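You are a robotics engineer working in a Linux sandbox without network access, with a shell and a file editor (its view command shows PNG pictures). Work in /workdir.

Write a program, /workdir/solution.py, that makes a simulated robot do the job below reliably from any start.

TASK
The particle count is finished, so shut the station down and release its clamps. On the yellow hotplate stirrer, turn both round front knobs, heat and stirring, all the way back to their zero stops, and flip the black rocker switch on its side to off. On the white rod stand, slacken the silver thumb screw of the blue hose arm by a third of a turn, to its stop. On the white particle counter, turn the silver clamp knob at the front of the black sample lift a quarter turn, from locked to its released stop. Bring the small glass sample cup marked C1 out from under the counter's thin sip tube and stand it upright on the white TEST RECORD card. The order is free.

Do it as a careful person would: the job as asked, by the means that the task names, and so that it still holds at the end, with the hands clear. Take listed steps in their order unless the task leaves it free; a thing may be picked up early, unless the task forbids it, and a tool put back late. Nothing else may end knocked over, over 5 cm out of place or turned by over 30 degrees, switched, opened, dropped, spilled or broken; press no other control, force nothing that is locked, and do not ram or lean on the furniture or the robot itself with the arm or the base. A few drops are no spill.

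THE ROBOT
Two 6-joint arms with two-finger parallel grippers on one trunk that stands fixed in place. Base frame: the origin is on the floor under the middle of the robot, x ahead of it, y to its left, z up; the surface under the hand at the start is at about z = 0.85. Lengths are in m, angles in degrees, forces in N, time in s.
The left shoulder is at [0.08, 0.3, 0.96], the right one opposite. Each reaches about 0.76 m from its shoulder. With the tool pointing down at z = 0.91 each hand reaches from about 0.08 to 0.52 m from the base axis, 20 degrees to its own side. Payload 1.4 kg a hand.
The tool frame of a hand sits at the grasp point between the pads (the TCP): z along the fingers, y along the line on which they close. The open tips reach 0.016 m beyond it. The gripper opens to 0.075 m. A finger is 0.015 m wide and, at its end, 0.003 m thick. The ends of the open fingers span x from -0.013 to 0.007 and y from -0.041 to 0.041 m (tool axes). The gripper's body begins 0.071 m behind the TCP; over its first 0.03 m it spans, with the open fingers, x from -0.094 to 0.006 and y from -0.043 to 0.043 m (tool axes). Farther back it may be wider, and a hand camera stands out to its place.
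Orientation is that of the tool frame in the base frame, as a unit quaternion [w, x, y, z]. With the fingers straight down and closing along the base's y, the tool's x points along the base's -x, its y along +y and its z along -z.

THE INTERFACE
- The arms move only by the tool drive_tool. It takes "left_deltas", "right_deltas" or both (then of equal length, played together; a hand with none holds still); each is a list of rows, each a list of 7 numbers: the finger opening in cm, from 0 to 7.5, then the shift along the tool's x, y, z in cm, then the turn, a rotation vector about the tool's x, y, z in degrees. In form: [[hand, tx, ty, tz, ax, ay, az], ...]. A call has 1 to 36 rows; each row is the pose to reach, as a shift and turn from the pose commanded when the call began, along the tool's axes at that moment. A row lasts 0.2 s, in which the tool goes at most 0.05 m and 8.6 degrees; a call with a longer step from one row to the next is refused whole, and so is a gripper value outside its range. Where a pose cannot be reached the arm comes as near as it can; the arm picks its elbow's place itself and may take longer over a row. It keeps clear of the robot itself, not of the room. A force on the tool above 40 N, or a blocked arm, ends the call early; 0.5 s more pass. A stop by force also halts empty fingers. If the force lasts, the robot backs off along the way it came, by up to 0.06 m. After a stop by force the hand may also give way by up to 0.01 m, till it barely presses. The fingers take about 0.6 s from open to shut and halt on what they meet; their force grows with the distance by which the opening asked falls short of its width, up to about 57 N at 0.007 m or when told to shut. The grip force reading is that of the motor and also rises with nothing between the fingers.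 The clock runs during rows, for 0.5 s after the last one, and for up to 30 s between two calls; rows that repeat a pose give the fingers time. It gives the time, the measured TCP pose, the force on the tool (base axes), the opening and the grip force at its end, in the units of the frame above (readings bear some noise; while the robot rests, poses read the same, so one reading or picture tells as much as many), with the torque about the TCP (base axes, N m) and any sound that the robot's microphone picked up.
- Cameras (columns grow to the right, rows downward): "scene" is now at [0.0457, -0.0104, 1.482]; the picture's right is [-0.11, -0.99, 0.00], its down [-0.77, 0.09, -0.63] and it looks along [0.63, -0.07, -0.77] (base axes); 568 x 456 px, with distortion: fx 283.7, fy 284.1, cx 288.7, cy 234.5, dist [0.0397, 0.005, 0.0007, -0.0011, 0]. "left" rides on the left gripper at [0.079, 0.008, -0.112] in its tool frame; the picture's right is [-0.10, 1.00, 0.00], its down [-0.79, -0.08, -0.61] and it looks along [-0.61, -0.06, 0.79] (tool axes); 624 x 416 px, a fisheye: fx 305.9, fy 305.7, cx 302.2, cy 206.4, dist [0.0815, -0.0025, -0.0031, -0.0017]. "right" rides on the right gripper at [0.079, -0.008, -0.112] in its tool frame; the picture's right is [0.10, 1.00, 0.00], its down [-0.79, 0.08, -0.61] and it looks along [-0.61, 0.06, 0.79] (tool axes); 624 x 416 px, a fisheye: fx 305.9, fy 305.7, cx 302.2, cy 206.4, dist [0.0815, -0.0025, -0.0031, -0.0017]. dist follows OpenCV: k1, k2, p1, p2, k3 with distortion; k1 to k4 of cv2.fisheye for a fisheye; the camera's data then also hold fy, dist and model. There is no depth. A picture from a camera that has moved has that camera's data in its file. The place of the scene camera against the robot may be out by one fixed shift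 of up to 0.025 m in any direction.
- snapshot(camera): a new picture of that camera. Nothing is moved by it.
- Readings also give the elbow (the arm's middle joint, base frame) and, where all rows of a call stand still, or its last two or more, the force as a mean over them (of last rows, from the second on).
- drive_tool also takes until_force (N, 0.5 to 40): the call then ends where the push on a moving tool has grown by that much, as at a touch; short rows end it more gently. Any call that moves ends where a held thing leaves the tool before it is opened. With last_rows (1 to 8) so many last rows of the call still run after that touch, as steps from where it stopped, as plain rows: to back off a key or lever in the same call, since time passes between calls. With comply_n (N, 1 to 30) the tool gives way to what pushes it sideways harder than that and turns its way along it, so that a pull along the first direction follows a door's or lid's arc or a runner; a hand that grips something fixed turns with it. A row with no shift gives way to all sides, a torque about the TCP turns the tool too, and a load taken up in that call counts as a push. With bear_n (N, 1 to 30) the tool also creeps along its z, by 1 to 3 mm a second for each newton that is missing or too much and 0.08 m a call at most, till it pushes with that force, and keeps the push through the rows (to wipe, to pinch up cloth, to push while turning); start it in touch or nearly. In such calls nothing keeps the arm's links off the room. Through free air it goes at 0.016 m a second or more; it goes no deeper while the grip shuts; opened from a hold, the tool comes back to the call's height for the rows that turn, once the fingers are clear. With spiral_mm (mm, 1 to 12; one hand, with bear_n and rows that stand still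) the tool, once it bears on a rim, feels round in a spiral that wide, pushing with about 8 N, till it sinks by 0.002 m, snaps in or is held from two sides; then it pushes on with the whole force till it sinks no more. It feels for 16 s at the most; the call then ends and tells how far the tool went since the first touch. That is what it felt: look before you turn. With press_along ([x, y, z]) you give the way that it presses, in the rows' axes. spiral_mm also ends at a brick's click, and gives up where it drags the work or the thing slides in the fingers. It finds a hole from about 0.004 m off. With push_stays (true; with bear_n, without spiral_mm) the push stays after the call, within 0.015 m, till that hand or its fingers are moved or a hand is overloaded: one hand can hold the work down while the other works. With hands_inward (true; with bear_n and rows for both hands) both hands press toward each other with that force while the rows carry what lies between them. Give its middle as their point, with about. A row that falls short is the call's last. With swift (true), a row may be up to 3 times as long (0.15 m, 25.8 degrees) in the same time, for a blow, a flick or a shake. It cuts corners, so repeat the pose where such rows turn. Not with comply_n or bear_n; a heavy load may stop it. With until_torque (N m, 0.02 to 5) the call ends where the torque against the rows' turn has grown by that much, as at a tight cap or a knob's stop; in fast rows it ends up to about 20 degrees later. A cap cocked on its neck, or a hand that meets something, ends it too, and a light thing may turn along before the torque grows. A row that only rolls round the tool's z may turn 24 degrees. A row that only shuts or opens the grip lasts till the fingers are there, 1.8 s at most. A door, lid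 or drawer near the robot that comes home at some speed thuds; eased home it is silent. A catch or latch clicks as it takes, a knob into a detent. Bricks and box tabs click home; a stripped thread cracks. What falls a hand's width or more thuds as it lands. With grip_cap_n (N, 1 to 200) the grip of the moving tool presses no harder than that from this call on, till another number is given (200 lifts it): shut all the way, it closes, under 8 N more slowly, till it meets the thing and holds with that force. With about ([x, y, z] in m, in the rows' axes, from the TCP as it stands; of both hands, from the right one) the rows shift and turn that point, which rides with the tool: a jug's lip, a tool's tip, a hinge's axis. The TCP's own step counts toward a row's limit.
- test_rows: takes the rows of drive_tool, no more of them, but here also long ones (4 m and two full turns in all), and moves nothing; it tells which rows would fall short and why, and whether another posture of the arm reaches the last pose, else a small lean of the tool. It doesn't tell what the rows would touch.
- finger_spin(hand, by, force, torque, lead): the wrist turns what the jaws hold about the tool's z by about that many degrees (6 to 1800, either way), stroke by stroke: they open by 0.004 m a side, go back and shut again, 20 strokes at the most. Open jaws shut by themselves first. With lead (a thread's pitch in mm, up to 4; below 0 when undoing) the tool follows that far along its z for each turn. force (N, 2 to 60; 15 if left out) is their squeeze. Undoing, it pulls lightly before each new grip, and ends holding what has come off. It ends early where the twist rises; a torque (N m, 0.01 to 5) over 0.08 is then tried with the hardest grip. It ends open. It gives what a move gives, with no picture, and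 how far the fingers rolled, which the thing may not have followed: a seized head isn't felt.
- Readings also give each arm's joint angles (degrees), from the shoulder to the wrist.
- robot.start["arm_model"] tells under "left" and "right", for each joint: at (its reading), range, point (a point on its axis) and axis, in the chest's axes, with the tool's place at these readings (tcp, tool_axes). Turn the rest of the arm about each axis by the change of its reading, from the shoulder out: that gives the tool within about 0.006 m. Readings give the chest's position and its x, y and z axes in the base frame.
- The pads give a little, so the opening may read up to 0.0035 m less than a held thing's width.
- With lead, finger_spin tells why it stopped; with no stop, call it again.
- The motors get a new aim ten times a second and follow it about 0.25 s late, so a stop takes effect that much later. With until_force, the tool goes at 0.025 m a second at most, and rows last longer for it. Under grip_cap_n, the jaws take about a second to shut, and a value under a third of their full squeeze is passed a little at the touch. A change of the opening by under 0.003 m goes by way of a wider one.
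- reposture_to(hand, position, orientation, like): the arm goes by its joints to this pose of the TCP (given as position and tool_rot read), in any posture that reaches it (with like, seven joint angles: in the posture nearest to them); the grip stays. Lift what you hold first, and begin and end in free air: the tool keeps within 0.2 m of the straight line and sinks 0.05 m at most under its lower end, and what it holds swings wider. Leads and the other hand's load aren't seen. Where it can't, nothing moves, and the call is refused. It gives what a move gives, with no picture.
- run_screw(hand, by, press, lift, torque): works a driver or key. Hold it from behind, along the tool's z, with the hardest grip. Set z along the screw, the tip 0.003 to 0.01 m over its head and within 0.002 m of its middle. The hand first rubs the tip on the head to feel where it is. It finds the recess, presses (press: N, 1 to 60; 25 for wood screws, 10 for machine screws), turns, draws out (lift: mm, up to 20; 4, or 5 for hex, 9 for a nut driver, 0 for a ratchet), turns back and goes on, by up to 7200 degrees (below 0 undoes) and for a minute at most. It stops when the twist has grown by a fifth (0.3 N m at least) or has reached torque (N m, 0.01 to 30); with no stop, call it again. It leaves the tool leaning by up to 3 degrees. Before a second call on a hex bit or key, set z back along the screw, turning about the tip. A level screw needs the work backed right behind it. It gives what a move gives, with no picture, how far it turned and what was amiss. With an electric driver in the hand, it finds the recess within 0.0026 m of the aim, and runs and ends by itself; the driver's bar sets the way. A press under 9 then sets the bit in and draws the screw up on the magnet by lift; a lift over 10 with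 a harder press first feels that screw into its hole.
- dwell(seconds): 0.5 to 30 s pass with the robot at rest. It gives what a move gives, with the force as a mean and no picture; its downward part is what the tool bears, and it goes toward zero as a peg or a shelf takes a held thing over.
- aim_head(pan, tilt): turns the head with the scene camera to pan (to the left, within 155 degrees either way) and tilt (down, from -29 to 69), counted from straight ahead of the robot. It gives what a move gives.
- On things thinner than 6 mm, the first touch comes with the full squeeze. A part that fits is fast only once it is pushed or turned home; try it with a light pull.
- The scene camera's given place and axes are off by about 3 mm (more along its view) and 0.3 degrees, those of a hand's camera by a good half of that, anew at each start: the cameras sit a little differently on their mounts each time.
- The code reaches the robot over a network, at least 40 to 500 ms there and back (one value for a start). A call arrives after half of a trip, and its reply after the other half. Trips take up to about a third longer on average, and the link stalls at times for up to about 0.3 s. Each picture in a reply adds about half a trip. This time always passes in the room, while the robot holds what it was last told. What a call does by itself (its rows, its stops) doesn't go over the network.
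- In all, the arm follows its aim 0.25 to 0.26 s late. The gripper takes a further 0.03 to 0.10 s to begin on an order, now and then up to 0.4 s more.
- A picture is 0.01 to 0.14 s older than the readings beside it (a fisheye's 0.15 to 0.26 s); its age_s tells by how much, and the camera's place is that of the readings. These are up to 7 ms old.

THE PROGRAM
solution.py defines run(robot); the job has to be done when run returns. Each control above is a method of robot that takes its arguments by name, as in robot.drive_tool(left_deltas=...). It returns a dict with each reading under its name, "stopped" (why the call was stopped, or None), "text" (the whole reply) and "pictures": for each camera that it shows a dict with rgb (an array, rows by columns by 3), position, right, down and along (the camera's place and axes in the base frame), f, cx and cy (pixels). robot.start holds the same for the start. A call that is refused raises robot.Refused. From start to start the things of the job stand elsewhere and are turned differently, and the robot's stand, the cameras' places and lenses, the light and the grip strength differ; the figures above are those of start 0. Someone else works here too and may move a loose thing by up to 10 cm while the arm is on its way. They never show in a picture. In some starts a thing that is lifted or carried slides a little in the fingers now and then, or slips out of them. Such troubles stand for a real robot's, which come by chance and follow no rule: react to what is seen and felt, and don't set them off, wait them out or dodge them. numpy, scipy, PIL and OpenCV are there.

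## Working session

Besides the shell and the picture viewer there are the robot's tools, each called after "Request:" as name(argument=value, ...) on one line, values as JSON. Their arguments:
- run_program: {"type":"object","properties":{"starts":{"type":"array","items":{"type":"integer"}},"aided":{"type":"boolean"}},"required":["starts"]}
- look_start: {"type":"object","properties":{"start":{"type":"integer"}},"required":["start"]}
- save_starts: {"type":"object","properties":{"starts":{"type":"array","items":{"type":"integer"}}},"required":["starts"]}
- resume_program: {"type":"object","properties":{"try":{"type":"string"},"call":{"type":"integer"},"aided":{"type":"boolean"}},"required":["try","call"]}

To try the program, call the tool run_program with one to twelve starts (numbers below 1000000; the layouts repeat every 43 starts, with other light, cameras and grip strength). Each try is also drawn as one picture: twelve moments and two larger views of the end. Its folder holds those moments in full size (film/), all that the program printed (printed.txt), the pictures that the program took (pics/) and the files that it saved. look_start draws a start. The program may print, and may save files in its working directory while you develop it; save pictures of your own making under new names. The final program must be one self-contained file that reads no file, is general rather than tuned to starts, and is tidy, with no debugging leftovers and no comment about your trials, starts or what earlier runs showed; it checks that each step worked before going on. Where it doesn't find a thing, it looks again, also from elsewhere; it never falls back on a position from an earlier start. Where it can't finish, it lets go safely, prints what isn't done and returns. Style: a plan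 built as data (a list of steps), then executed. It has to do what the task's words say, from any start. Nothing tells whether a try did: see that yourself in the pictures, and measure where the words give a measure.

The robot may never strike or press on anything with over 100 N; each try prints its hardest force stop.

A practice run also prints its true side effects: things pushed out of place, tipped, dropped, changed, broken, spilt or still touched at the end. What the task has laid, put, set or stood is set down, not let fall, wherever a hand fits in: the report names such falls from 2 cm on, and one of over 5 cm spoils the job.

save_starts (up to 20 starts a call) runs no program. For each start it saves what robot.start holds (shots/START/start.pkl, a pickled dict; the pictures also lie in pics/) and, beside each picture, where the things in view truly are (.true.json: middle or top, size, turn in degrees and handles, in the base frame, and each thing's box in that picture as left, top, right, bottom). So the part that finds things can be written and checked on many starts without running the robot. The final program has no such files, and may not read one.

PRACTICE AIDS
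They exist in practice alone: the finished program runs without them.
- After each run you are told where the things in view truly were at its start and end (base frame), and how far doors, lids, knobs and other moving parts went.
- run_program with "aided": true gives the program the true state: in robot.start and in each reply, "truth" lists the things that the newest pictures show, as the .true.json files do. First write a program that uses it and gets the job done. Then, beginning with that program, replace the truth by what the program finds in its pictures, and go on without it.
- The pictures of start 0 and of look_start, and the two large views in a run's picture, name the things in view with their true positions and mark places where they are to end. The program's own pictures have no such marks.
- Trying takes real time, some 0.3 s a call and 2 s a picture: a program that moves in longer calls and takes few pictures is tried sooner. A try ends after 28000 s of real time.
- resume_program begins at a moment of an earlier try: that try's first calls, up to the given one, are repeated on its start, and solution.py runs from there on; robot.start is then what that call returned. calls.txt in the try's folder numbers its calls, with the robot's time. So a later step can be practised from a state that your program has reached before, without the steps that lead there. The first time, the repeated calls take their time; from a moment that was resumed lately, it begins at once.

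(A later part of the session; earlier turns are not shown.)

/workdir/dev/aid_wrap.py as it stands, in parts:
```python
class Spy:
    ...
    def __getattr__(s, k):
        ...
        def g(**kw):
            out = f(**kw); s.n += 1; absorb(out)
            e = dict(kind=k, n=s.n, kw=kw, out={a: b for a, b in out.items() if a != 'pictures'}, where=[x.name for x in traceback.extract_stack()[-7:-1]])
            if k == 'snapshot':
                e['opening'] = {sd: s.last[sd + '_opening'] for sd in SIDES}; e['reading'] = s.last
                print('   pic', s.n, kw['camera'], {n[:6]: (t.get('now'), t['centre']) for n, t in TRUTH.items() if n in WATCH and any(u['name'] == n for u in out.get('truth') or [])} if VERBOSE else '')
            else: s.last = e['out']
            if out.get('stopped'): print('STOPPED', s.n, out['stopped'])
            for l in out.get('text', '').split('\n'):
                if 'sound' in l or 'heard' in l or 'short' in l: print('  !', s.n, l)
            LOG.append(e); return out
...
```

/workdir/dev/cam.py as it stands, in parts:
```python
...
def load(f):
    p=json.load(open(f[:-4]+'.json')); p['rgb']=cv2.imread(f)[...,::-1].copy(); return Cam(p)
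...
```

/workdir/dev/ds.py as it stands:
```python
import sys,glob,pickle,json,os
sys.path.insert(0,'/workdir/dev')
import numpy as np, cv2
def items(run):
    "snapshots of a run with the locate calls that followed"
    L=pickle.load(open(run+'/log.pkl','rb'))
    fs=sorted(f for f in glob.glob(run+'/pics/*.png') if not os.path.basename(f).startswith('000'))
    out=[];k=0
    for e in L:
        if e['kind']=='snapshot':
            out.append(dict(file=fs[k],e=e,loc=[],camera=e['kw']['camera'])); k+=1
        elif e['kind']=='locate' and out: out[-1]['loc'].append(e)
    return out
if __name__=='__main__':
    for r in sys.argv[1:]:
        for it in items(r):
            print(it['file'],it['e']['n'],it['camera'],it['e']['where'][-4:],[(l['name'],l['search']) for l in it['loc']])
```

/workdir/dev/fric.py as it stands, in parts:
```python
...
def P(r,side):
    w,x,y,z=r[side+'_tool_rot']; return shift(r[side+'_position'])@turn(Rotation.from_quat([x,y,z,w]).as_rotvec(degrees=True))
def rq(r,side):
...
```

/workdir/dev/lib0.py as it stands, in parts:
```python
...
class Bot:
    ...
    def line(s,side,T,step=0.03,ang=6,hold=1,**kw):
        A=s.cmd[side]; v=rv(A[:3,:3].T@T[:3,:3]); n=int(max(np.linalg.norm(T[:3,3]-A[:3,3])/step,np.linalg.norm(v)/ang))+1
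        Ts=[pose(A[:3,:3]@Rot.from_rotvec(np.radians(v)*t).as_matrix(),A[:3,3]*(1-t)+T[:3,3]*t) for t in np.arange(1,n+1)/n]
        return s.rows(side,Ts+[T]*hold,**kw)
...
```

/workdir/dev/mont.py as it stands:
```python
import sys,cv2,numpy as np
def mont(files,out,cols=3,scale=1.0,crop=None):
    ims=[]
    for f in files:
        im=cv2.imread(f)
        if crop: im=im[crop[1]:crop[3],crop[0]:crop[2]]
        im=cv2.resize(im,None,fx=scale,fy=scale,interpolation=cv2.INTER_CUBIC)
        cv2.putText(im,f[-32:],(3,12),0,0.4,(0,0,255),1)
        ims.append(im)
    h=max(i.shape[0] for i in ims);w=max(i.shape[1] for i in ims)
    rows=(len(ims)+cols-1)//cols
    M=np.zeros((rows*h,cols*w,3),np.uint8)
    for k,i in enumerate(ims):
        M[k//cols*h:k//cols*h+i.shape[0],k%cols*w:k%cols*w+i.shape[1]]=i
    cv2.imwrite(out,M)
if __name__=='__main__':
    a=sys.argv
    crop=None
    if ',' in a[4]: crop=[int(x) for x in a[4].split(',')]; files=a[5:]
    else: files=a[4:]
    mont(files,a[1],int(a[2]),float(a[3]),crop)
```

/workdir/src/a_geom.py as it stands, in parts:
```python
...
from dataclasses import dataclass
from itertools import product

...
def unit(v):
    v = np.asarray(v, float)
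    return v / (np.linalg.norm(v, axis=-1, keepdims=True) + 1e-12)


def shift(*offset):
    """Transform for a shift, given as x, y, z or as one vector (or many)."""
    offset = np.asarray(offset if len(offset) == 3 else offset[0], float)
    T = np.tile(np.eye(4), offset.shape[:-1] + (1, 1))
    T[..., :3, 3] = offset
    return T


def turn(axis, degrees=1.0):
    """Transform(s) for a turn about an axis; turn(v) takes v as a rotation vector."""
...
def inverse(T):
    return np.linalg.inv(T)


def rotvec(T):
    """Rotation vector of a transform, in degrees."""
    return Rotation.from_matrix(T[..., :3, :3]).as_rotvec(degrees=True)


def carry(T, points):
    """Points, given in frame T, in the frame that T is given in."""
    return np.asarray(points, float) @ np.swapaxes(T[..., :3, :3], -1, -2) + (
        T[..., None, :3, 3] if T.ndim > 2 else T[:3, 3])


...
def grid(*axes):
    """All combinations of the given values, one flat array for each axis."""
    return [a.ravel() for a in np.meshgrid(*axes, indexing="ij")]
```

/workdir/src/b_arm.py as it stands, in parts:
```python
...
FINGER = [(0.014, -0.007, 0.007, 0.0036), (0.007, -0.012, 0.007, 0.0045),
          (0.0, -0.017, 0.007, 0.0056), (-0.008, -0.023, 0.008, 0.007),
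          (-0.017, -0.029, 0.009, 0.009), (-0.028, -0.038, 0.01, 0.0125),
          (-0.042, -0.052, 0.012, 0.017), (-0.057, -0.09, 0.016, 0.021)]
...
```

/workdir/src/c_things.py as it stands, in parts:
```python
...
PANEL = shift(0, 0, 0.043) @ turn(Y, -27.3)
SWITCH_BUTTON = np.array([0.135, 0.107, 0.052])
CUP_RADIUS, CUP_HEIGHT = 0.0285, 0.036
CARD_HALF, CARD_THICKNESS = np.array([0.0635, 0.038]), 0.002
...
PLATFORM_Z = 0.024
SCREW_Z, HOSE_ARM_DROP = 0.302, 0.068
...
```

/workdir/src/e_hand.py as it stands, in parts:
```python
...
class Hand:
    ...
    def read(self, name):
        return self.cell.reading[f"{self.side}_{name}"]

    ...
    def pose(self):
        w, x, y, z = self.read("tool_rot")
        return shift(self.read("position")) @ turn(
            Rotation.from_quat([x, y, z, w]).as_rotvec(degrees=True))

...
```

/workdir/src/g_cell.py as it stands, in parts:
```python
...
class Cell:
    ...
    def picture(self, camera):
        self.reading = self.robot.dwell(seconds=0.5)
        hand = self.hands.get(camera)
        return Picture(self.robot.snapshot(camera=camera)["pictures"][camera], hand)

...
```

View /workdir/view/a.png

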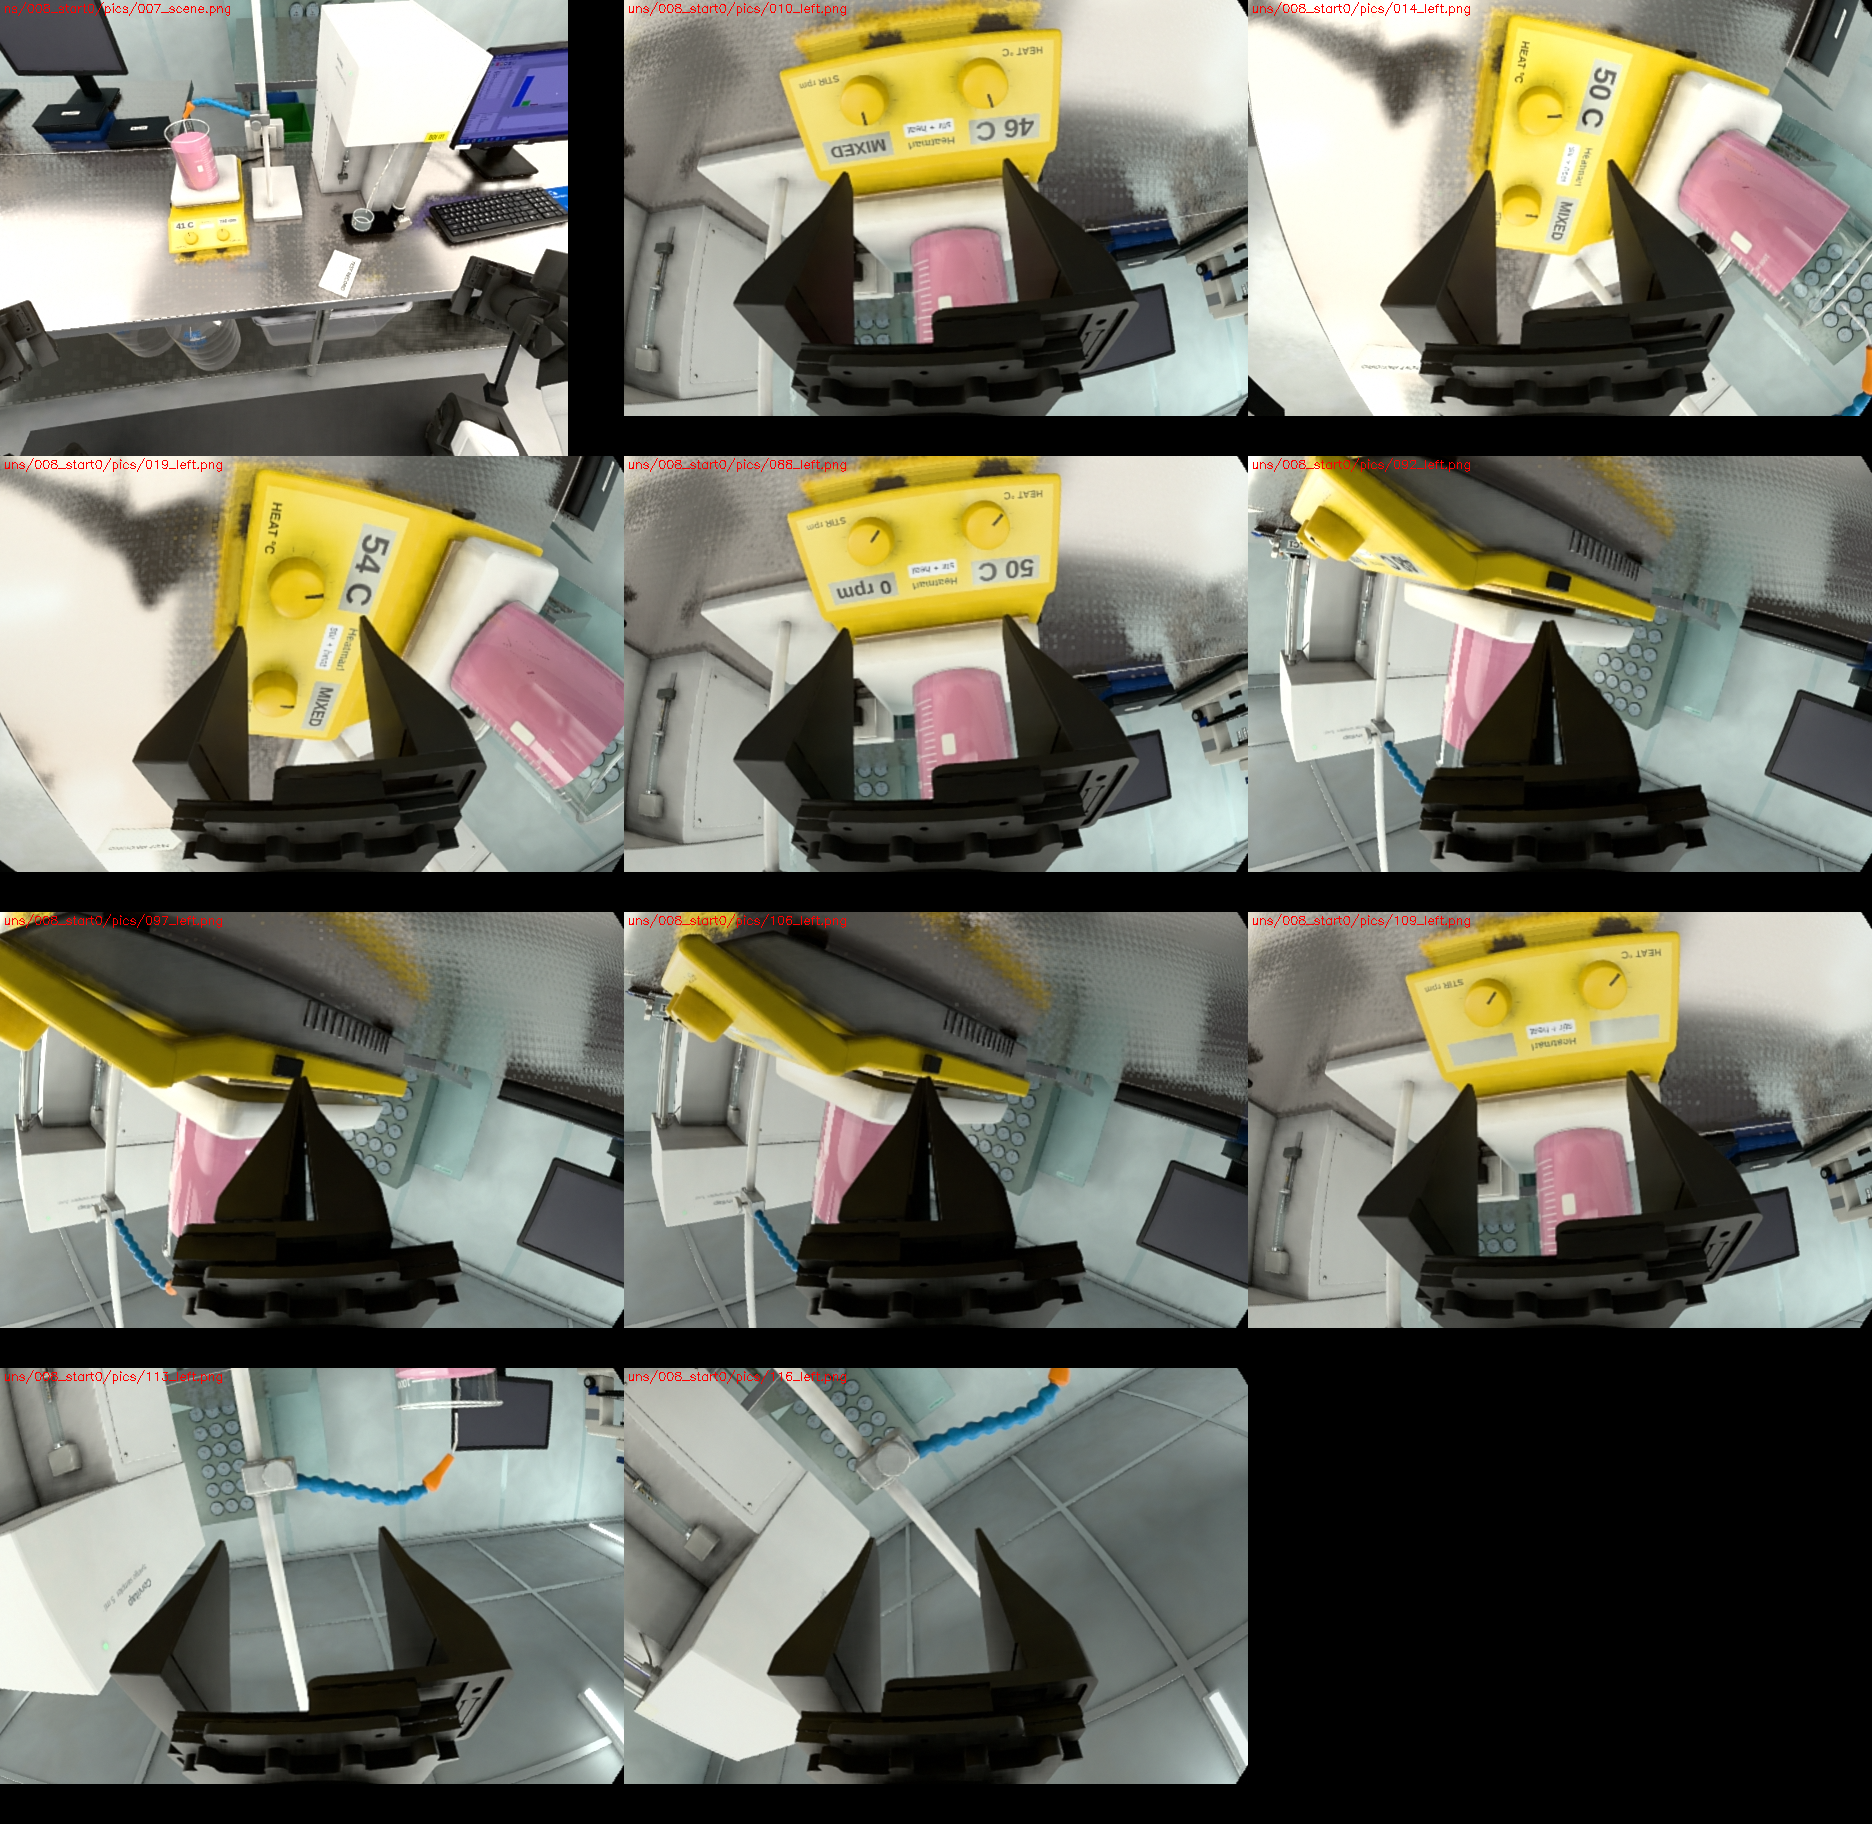

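```bash
cd /workdir && python dev/mont.py view/a.png 3 1.0 $(for n in 122_left 136_right 140_right 143_right 147_right 151_right 157_right 160_right 174_right 186_right 193_right 196_right; do echo runs/008_start0/pics/$n.png; done)
```

```text
(no output)
```

View /workdir/view/a.png

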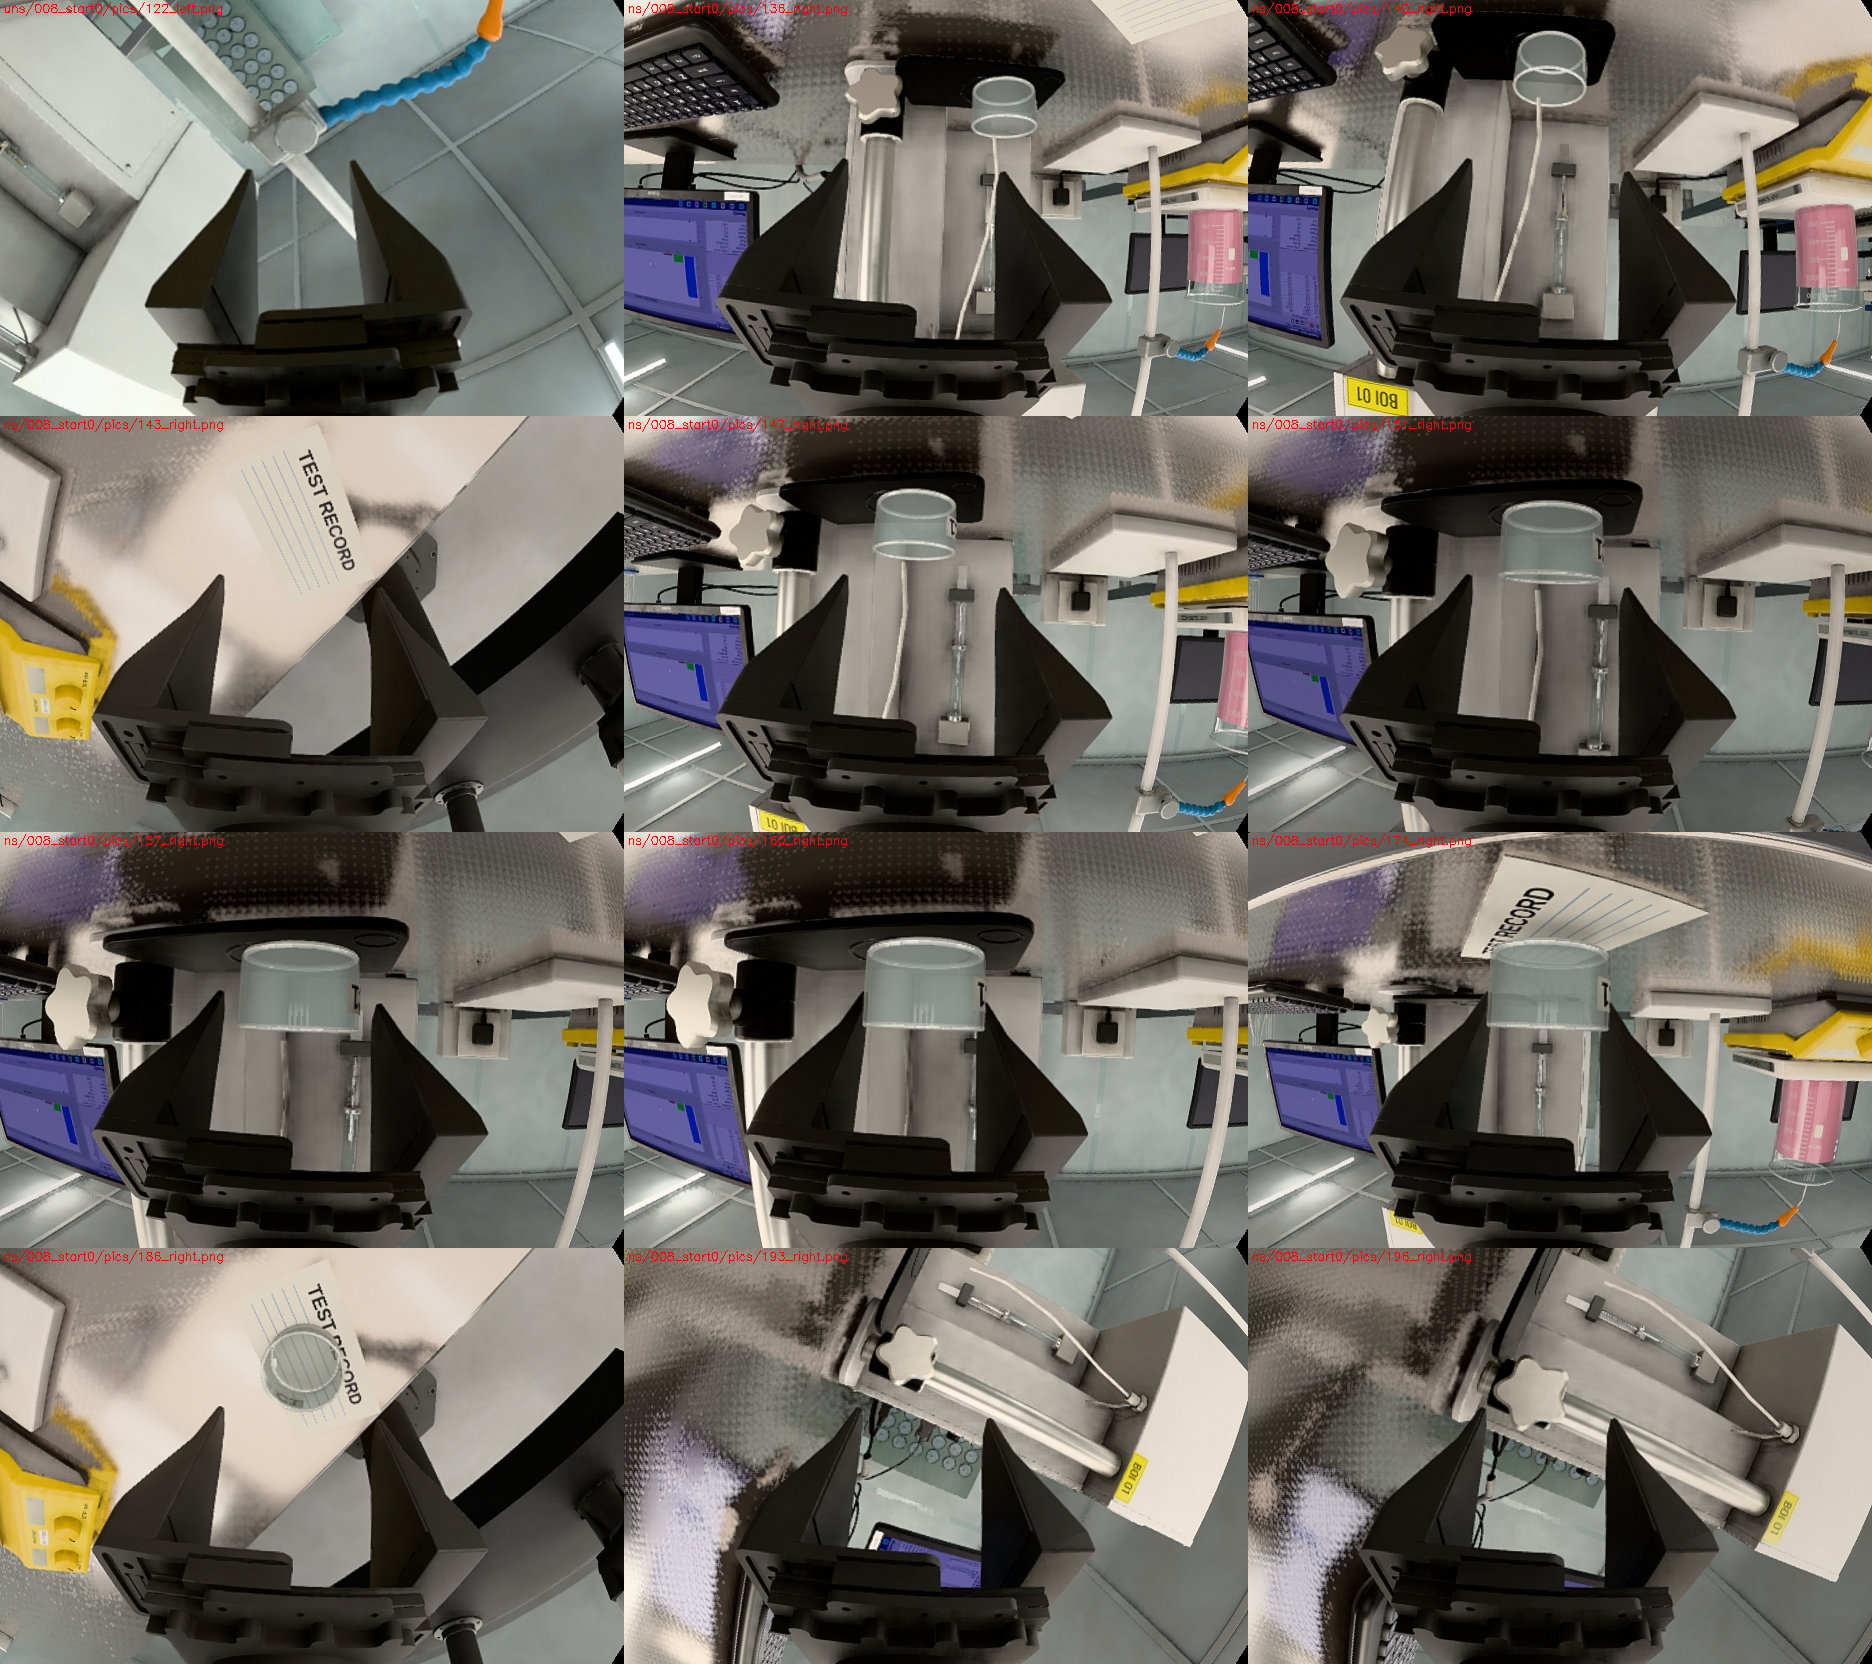

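```bash
cd /workdir && cat > src/d1_fit.py <<'E'
# ---------------------------------------------------------------- fitting edge models to pictures

LIGHT, WARMTH = 0, 1
DIRECTIONS = 16
EDGE = np.dtype([("point", float, 3), ("along", float, 3), ("facing", float, (2, 3)),
                 ("radius", float), ("channel", int), ("sign", int), ("weight", float)])


def edge(corners, channel=LIGHT, sign=0, facing=(), radius=0.0, step=0.005, weight=1.0,
         frame=np.eye(4)):
    """Samples along a line of corners.

    `sign` tells whether the channel is higher (1) or lower (-1) on its left, or either (0).
    It shows only from the side of each `facing` direction. With a radius, it is the
    right-hand outline of a rod along that line.
    """
    corners = carry(frame, corners)
    lengths = np.r_[0, np.cumsum(np.linalg.norm(np.diff(corners, axis=0), axis=1))]
    count = max(round(lengths[-1] / step), 1)
    marks = (np.arange(count) + 0.5) * lengths[-1] / count
    samples = np.zeros(count, EDGE)
    samples["point"] = np.transpose([np.interp(marks, lengths, axis) for axis in corners.T])
    samples["along"] = unit(np.diff(corners, axis=0))[np.searchsorted(lengths, marks) - 1]
    samples["facing"][:, :len(facing)] = unit(np.reshape(facing, (-1, 3))) @ frame[:3, :3].T
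    for name, value in dict(radius=radius, channel=channel, sign=sign, weight=weight).items():
        samples[name] = value
    return samples


def rod(corners, radius, *arguments, **options):
    """Both outlines of a rod, or of a thin line; their left is the inside."""
    return np.r_[edge(corners, *arguments, radius=radius, **options),
                 edge(corners[::-1], *arguments, radius=radius, **options)]


def ring(radius, z=0.0, start=0.0, end=360.0):
    """Corners of an anticlockwise arc about the z axis; the radius may vary along it."""
    angles = np.radians(np.linspace(start, end, 121))
    return np.c_[radius * np.cos(angles), radius * np.sin(angles), np.full(121, z)]


def rectangle(xs, ys, z=0.0):
    return [(xs[i], ys[j], z) for i, j in ((0, 0), (1, 0), (1, 1), (0, 1), (0, 0))]


class Picture:
    """A camera picture with its lens, its edges, and the part of it that the hand hides."""

    def __init__(self, data, hand=None):
        axes = Rotation.from_matrix(np.c_[data["right"], data["down"], data["along"]])
        self.frame = shift(data["position"]) @ turn(axes.as_rotvec(degrees=True))
        self.focal = np.array([data["f"], data["fy"]])
        self.centre = np.array([data["cx"], data["cy"]])
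        self.lens, self.fisheye = list(data["dist"]), data["model"] == "fisheye"
        self.slack = 4 if self.fisheye else 2
        self.rgb = np.asarray(data["rgb"], np.float32)
        self.size = np.array(self.rgb.shape[1::-1])
        total = self.rgb.sum(-1)
        self.channels = [np.sqrt(total / 3 + 20),
                         4 * (self.rgb[..., 0] - self.rgb[..., 2]) / (total + 60)]
        self.slopes = np.array([
            [cv2.Sobel(cv2.GaussianBlur(channel, (0, 0), 0.7), -1, *order, scale=1 / 8)
             for order in ((1, 0), (0, 1))] for channel in self.channels])
        self.free = np.pad(np.ones(self.size[::-1] - 6, np.uint8), 3)
        if hand:
            self.hide_hand(hand.pose, hand.opening)

    def hide_hand(self, tool, opening):
        parts = [[(x, sign * (opening / 2 + y), z) for z, back, front, thickness in FINGER
                  for x in (back, front) for y in (0, thickness)]
                 + [(0.02, sign * (opening / 2 + 0.03), -0.066)] for sign in (-1, 1)]
        parts.append(list(product((0.012, -0.01), (-0.056, 0, 0.056), (-0.061, -0.11))))
        for part in parts:
            outline = cv2.convexHull(self.project(carry(tool, part)).astype(np.int32))
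            cv2.fillConvexPoly(self.free, outline, 0)
        self.free = cv2.erode(self.free, np.ones((9, 9), np.uint8))

    def through_lens(self, points):
        """Pixels of points given in the camera's frame."""
        x, y, z = np.moveaxis(points, -1, 0)
        if self.fisheye:
            out = np.hypot(x, y) + 1e-9
            angle = np.arctan2(out, z)
            scale = angle / out * np.polyval([*self.lens[::-1], 1], np.minimum(angle, 1.5) ** 2)
        else:
            z = np.maximum(z, 0.01)
            squared = (x * x + y * y) / (z * z)
            scale = (1 + squared * (self.lens[0] + squared * self.lens[1])) / z
        return points[..., :2] * scale[..., None] * self.focal + self.centre

    def project(self, points):
        return self.through_lens(carry(inverse(self.frame), points))

    def at_height(self, pixels, z):
        """The points at height z that lie behind these pixels of the head camera."""
        flat = (np.asarray(pixels, float) - self.centre) / self.focal
        straight = flat
        for _ in range(5):
            squared = (straight ** 2).sum(-1, keepdims=True)
            straight = flat / (1 + squared * (self.lens[0] + squared * self.lens[1]))
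        rays = np.c_[straight, np.ones(len(straight))] @ self.frame[:3, :3].T
        return self.frame[:3, 3] + rays * (z - self.frame[2, 3]) / rays[:, 2:]

    def cells(self, pixels):
        """Flat indices of the nearest pixels; those outside the picture land on its border."""
        u, v = np.moveaxis(np.clip(pixels + 0.5, 0, self.size - 1).astype(int), -1, 0)
        return v * self.size[0] + u

    def shows(self, pixels):
        return self.free.ravel()[self.cells(pixels)] > 0

    def sample(self, image, pixels):
        return map_coordinates(image, [pixels[..., 1], pixels[..., 0]], order=1, mode="nearest")

    def trace(self, edges, poses):
        """For each pose: the edge points in the camera's frame, their left in the picture,
        and whether they face the camera."""
        T = inverse(self.frame) @ poses
        sight = edges["point"] - inverse(T)[..., None, :3, 3]
        distance = np.linalg.norm(sight, axis=-1, keepdims=True)
        right = np.cross(sight, edges["along"])
        off_axis = np.linalg.norm(right, axis=-1, keepdims=True)
        radius = edges["radius"][:, None]
        radius = np.hypot(radius, (radius > 0) * distance * 0.8 / self.focal[0])
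        points = edges["point"] + right * radius / np.sqrt(
            np.maximum(off_axis ** 2 - radius ** 2, 1e-6))
        ahead = carry(T, points + 0.001 * edges["along"])
        points = carry(T, points)
        left = unit(self.through_lens(ahead) - self.through_lens(points))[..., ::-1] * [1, -1]
        facing = np.einsum("...nj,nkj->...nk", sight / distance, edges["facing"])
        seen = ((facing <= -0.08 * np.abs(edges["facing"]).max(-1)).all(-1)
                & (off_axis > 0.25 * distance)[..., 0])
        return points, left, seen

    @cached_property
    def nearby_edges(self):
        """By channel, signedness and direction: how much more of an edge lies near each
        pixel than lies about there anyway."""
        disc = cv2.getStructuringElement(cv2.MORPH_ELLIPSE, (2 * self.slack - 1,) * 2)
        maps = np.zeros((2, 2, DIRECTIONS, *self.free.shape), np.float32)
        for channel, (du, dv) in enumerate(self.slopes):
            for k, angle in enumerate(np.linspace(0, 2 * np.pi, DIRECTIONS, endpoint=False)):
                cos, sin = float(np.cos(angle)), float(np.sin(angle))
                maps[channel, 1, k] = cv2.dilate(
                    edge_strength(du * cos + dv * sin, dv * cos - du * sin) * self.free, disc)
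            maps[channel, 0] = np.maximum(maps[channel, 1],
                                          np.roll(maps[channel, 1], DIRECTIONS // 2, 0))
        for plane in maps.reshape(-1, *self.free.shape):
            plane[:] = self.free * (cv2.GaussianBlur(plane, (0, 0), self.slack / 2)
                                    - 0.8 * cv2.blur(plane, (10 * self.slack + 1,) * 2))
        return maps.ravel()

    def rough_scores(self, edges, pose, offsets):
        """How well the edges fit, to within a few pixels, for each offset from a pose."""
        points, left, seen = self.trace(edges, pose)
        edges, points, left = edges[seen], points[seen], left[seen]
        angle = np.arctan2(left[:, 1], left[:, 0]) + np.pi * (edges["sign"] < 0)
        plane = ((2 * edges["channel"] + (edges["sign"] != 0)) * DIRECTIONS
                 + np.round(angle / (2 * np.pi) * DIRECTIONS).astype(int) % DIRECTIONS)
        pixels = self.through_lens(np.float32(points + (offsets @ self.frame[:3, :3])[:, None]))
        return self.nearby_edges[plane * self.free.size + self.cells(pixels)] @ edges["weight"]

    def match(self, edges, poses, reach):
        """Search across each edge: its place and left, the best edge's offset and strength,
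        and the weight of those in view."""
        points, left, seen = self.trace(edges, poses)
        pixels = self.through_lens(points)
        steps = np.arange(-reach - 0.5, reach + 0.6, 0.5)
        probes = pixels[..., None, :] + steps[:, None] * left[..., None, :]
        slope = np.zeros(probes.shape)
        for channel, axis in product((LIGHT, WARMTH), (0, 1)):
            mine = edges["channel"] == channel
            slope[..., mine, :, axis] = self.sample(self.slopes[channel, axis],
                                                    probes[..., mine, :, :])
        across = (slope * left[..., None, :]).sum(-1)
        aslant = (slope * (left[..., ::-1] * [1, -1])[..., None, :]).sum(-1)
        sign = edges["sign"][:, None]
        across = np.where(sign == 0, np.abs(across), sign * across)
        before, here, after = across[..., :-2], across[..., 1:-1], across[..., 2:]
        strength = edge_strength(here, aslant[..., 1:-1]) * ((here >= before) & (here > after))
        offset = steps[1:-1] + 0.25 * (after - before) / np.maximum(2 * here - before - after, 1e-6)
        best = np.argmax(strength * np.maximum(here, 0) ** 0.25
                         * np.exp(-0.5 * (steps[1:-1] / reach * 1.3) ** 2), -1)[..., None]
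        offset, strength = (np.take_along_axis(a, best, -1)[..., 0] for a in (offset, strength))
        return (pixels, left, np.clip(offset, -reach, reach), strength,
                edges["weight"] * seen * self.shows(pixels))


def edge_strength(across, aslant):
    """From 0 to 1: how clearly a slope runs across an edge."""
    across = np.maximum(across, 0) ** 2
    return across / (across + 6 * aslant ** 2 + 0.02)


@dataclass
class Search:
    """How far a thing may be from a guess: along and about the base's axes (m, degrees)."""
    reach: tuple
    twist: tuple


@dataclass
class Fit:
    pose: np.ndarray
    share: float
    support: float


def moved(poses, pivot, steps):
    """Poses after steps (shift, then rotation vector, in base axes) about a point of theirs."""
    centre = (poses @ np.r_[pivot, 1])[..., :3]
    return shift(centre + steps[..., :3]) @ turn(steps[..., 3:]) @ shift(-centre) @ poses


def fit_edges(picture, edges, pivot, guesses, search, candidates=10):
    """The pose near one of the guesses at which a model's edges lie best on the picture's."""
    guesses = np.reshape(guesses, (-1, 4, 4))
    limits = np.r_[search.reach, search.twist]
    distance = np.linalg.norm(carry(guesses, [pivot])[:, 0] - picture.frame[:3, 3], axis=-1)
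    pace = 1.4 * picture.slack * np.median(distance) / picture.focal[0]
    offsets = np.transpose(grid(*[pace * np.arange(-(r // pace), r // pace + 1)
                                  for r in search.reach]))
    offsets = offsets[np.linalg.norm(offsets / search.reach, axis=1) <= 1.05]
    twists = [0 * X] + [sign * 0.55 * twist * axis for axis, twist in zip((X, Y, Z), search.twist)
                        for sign in (-1, 1) if twist > 3.5]
    sparse = edges[::len(edges) // 200 + 1]
    scores = np.array([[picture.rough_scores(sparse, moved(guess, pivot, np.r_[0 * X, twist]), offsets)
                        for twist in twists] for guess in guesses])
    origins, steps = [], []
    for _ in range(candidates):
        g, t, o = np.unravel_index(np.argmax(scores), scores.shape)
        origins.append(guesses[g])
        steps.append(np.r_[offsets[o], twists[t]])
        scores[g][:, np.linalg.norm(offsets - offsets[o], axis=1) < 1.8 * pace] = -np.inf
    origins, steps = np.array(origins), np.array(steps)

    spread = limits / 2
    nudges = np.diag(np.r_[[1e-4] * 3, [0.02] * 3])
    for reach in picture.slack * np.array([2, 1.5, 1.5, 1, 1, 0.75, 0.5, 0.5]):
        reach = max(reach, 1.5)
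        pixels, left, offset, strength, weight = picture.match(
            edges, moved(origins, pivot, steps), reach)
        nudged = moved(origins[:, None], pivot, steps[:, None] + nudges)
        change = picture.through_lens(picture.trace(edges, nudged)[0]) - pixels[:, None]
        jacobian = (change * left[:, None]).sum(-1) * (spread / nudges.diagonal())[:, None]
        update = np.zeros_like(steps)
        for _ in range(4):
            miss = offset - np.einsum("kin,ki->kn", jacobian, update)
            trust = 0.3 * weight * strength / (1 + (miss / (0.35 * reach)) ** 2) ** 2 / (reach / 2) ** 2
            weighted = jacobian * trust[:, None]
            update = np.linalg.solve(weighted @ jacobian.transpose(0, 2, 1) + np.eye(6),
                                     weighted @ offset[..., None] - (steps / spread)[..., None])[..., 0]
        steps = steps + update * spread
    poses = moved(origins, pivot, steps)
    support, weight = agreement(picture, edges, poses)
    best = np.argmax(support - 0.2 * weight - 0.5 * ((steps / spread) ** 2).sum(1))
    return Fit(poses[best], support[best] / max(weight[best], 1), support[best])


def agreement(picture, edges, poses):
    """The weight of the edges found where they should be, and of all those in view."""
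    _, _, offset, strength, weight = picture.match(edges, poses, 2.0)
    return (weight * strength * np.exp(-0.5 * offset ** 2)).sum(-1), weight.sum(-1)


E
sed -i 's/^from itertools import product/from functools import cached_property\nfrom itertools import product/' src/a_geom.py
cat > src/d2_models.py <<'E'
# ---------------------------------------------------------------- edge models of the things

def mm(*corners):
    return np.array(corners) / 1000


def mirrored(edges):
    """The same edges on the other side of y = 0."""
    edges = edges.copy()
    edges["point"] *= [1, -1, 1]
    edges["along"] *= [-1, 1, -1]
    edges["facing"] *= [1, -1, 1]
    return edges


def hotplate_edges():
    slope = PANEL[:3, 2]
    yellow = dict(channel=WARMTH, sign=1, step=0.008)
    marks = dict(channel=WARMTH, sign=-1, facing=[Z], frame=PANEL)
    side = np.r_[
        edge(mm((60, 97, 68), (-21, 97, 26)), facing=[slope, -Y], radius=0.004, **yellow),
        edge(mm((331, 101, 41.6), (89, 101, 41.2), (62.7, 101, 49), (-18, 101, 8)), facing=[Y], **yellow),
        edge(mm((104, 97, 62), (70, 97, 62)), facing=[Z, -Y], radius=0.004, **yellow)]
    switch = shift(0.127, 0.105, 0.052) @ turn(X, -90)
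    return np.r_[
        side, mirrored(side),
        edge(mm((-24, 95, 24), (-24, -95, 24)), facing=[slope], **yellow),
        edge(mm((104.5, -85, 65), (104.5, 85, 65)), facing=[Z], **yellow),
        edge(rectangle((0.029, 0.05), (0.0295, 0.0845)), **marks),
        edge(rectangle((0.029, 0.05), (-0.0875, -0.031)), **marks),
        edge(rectangle((-0.011, 0.011), (-0.0065, 0.0065)), WARMTH, -1, [Z], step=0.002, frame=switch)]


HOSE = mm((12, 18, 305), (15, 40, 315), (18, 67, 331), (20, 100, 339), (21, 125, 333))


def stand_edges():
    screw = shift(0, 0, SCREW_Z) @ turn(Y, -90)
    return np.r_[
        rod(mm((12, -20, 200), (12, -20, 288)), 0.0065),
        rod(mm((12, -20, 322), (12, -20, 420)), 0.0065),
        edge(ring(0.0123, 0.019), step=0.002, frame=screw),
        edge(rectangle((-0.01, 0.016), (-0.032, 0.014)), step=0.003, frame=screw),
        rod(HOSE, 0.006, WARMTH, -1),
        rod(mm((21.5, 136, 327), (21.5, 152, 314)), 0.005, WARMTH, 1, step=0.003)]


def star_edges(turned):
    angles = np.radians(np.linspace(0, 360, 121))
    face = shift(-0.051, 0, 0.052) @ turn(Y, -90) @ turn(Z, turned - 90)
    return edge(ring(0.0182 + 0.0028 * np.cos(5 * angles)), step=0.002, frame=face)


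def counter_edges():
    outline = np.concatenate([ring(0.015, PLATFORM_Z, start, start + 90) + (x, y, 0) for x, y, start in
                              ((0.021, 0.14, 0), (-0.033, 0.14, 90), (-0.033, 0.03, 180))])
    return np.r_[
        edge(np.r_[[(0.036, 0.03, PLATFORM_Z)], outline], sign=-1),
        rod(mm((0, 0, 24), (0, 0, 70)), 0.018, sign=-1, step=0.004),
        rod(mm((0, 0, 75), (0, 0, 270)), 0.0135, step=0.01),
        edge(mm((-15, 196, 282), (-15, -39, 282), (-15, -39, 443)), step=0.012),
        rod(mm((-5, 99, 67), (-5, 99, 125)), 0.0012, sign=1, step=0.008)]


def cup_edges():
    return np.r_[rod(ring(0.0275, 0.0355), 0.001, sign=1),
                 rod(ring(0.0275, 0.002), 0.001, sign=1),
                 rod(mm((0, 0, 2), (0, 0, 35)), CUP_RADIUS, step=0.003)]


def card_edges():
    return np.r_[edge(rectangle((-0.0635, 0.0635), (-0.038, 0.038), CARD_THICKNESS), step=0.008)]


E
cat > dev/v.py <<'E'
import sys,os,time,types,json,pickle,glob
sys.path.insert(0,'/workdir/dev')
src=''.join(open('/workdir/src/'+f).read() for f in sorted(os.listdir('/workdir/src')) if f[0] in 'abcd' and f.endswith('.py'))
open('/tmp/vis_mod.py','w').write(src); sys.path.insert(0,'/tmp')
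from vis_mod import *
from ds import items
np.set_printoptions(precision=4,suppress=True,linewidth=190)
class H:
    def __init__(s,r,side):
        w,x,y,z=r[side+'_tool_rot']; s.pose=shift(r[side+'_position'])@turn(Rotation.from_quat([x,y,z,w]).as_rotvec(degrees=True)); s.opening=r[side+'_opening']; s.side=side
def data(f):
    p=json.load(open(f[:-4]+'.json')); p['rgb']=cv2.imread(f)[...,::-1].copy(); return p
def pic(it):
    h=H(it['e']['reading'],it['camera']) if it['camera']!='scene' else None
    P=Picture(data(it['file']),h); P.hand=h; P.file=it['file']; return P
def find(run,name):
    return [it for it in items('runs/'+run) if name in it['file']][0]
def draw(P,edges,pose,k=2,box=None,label='',gamma=0.8,mask=True,size=None):
    px,left,off,st,w=P.match(edges,pose,2.0) if edges is not None else (np.zeros((0,2)),)*5
    if box is None: box=(0,0,*P.size)
    elif isinstance(box,(int,float)):
        c=P.project(carry(pose,[P.pivot]))[0]; box=(int(c[0]-box),int(c[1]-box),int(c[0]+box),int(c[1]+box))
    u0,v0,u1,v1=box
    if size: k=size/(u1-u0)
    M=np.array([[k,0,-k*u0+(k-1)/2],[0,k,-k*v0+(k-1)/2]],float)
    im=(255*(P.rgb[...,::-1]/255.)**gamma).astype(np.uint8)
    if mask:
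        b=cv2.morphologyEx(P.free,cv2.MORPH_GRADIENT,np.ones((2,2),np.uint8))>0; im[b]=(255,0,255)
    im=cv2.warpAffine(im,M,(int(round((u1-u0)*k)),int(round((v1-v0)*k))),flags=cv2.INTER_CUBIC)
    for p,o,s,ww in zip(px,off,st,w):
        if ww>0:
            good=s*np.exp(-.5*o*o)>0.4
            cv2.circle(im,tuple(int(a) for a in np.round((M[:,:2]@p+M[:,2])*4)),5 if k>1.2 else 3,(0,200,0) if good else (0,0,255),-1,cv2.LINE_AA,2)
    cv2.putText(im,label,(3,12),0,0.42,(255,255,255),3); cv2.putText(im,label,(3,12),0,0.42,(200,0,0),1)
    return im
def tile(ims,cols,out='view/a.png'):
    h=max(i.shape[0] for i in ims);w=max(i.shape[1] for i in ims); rows=(len(ims)+cols-1)//cols
    M=np.zeros((rows*h,cols*w,3),np.uint8)
    for k,i in enumerate(ims): M[k//cols*h:k//cols*h+i.shape[0],k%cols*w:k%cols*w+i.shape[1]]=i
    cv2.imwrite(out,M)
def plan(P,T,xs,ys,px=0.00025,g=0.01,gamma=0.7):
    "orthographic picture of the plane z=0 of T: x to the right, y up"
    x,y=np.meshgrid(np.arange(xs[0],xs[1],px),np.arange(ys[1],ys[0],-px))
    uv=P.project(carry(T,np.stack([x,y,0*x],-1))).astype(np.float32)
    im=cv2.remap((255*(P.rgb[...,::-1]/255.)**gamma).astype(np.uint8),uv[...,0],uv[...,1],cv2.INTER_CUBIC)
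    if g:
        for gx in np.arange(np.ceil(xs[0]/g),xs[1]/g)*g:
            i=int(round((gx-xs[0])/px)); cv2.putText(im,'%d'%round(gx*1000),(i-9,10),0,0.33,(0,0,255),1)
            for gy in np.arange(np.ceil(ys[0]/g),ys[1]/g)*g:
                j=int(round((ys[1]-gy)/px)); cv2.drawMarker(im,(i,j),(255,0,0),cv2.MARKER_CROSS,4,1)
        for gy in np.arange(np.ceil(ys[0]/g),ys[1]/g)*g:
            j=int(round((ys[1]-gy)/px)); cv2.putText(im,'%d'%round(gy*1000),(0,j+4),0,0.33,(0,0,255),1)
    return im
E
cat > dev/f1.py <<'E'
from v import *
ims=[]
E=hotplate_edges(); print(len(E))
for run,n in [('008_start0',x) for x in ('010','019','092','097')]:
    it=find(run,n); P=pic(it); T=it['loc'][0]['true']; t=time.time()
    piv=np.array([0.02,0,0.05]) if n<'090' else SWITCH_BUTTON
    f=fit_edges(P,E,piv,T,Search((0.03,)*3,(7,)*3))
    print(n,time.time()-t,f.share,f.support,1000*(carry(f.pose,piv)-carry(T,piv)),rotvec(f.pose@inverse(T)))
    ims.append(draw(P,E,f.pose,1.5,label=n))
tile(ims,2)
E
python dev/f1.py
```

```text
261Traceback (most recent call last):
  File "/workdir/dev/f1.py", line 7, in <module>
    f=fit_edges(P,E,piv,T,Search((0.03,)*3,(7,)*3))
  File "/tmp/vis_mod.py", line 546, in fit_edges
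    pixels, left, offset, strength, weight = picture.match(
                                             ~~~~~~~~~~~~~^
        edges, moved(origins, pivot, steps), reach)
        ^^^^^^^^^^^^^^^^^^^^^^^^^^^^^^^^^^^^^^^^^^^
  File "/tmp/vis_mod.py", line 478, in match
    slope[..., mine, :, axis] = self.sample(self.slopes[channel, axis],
    ~~~~~^^^^^^^^^^^^^^^^^^^^
ValueError: shape mismatch: value array of shape (10,0,35) could not be broadcast to indexing result of shape (0,10,35)
```

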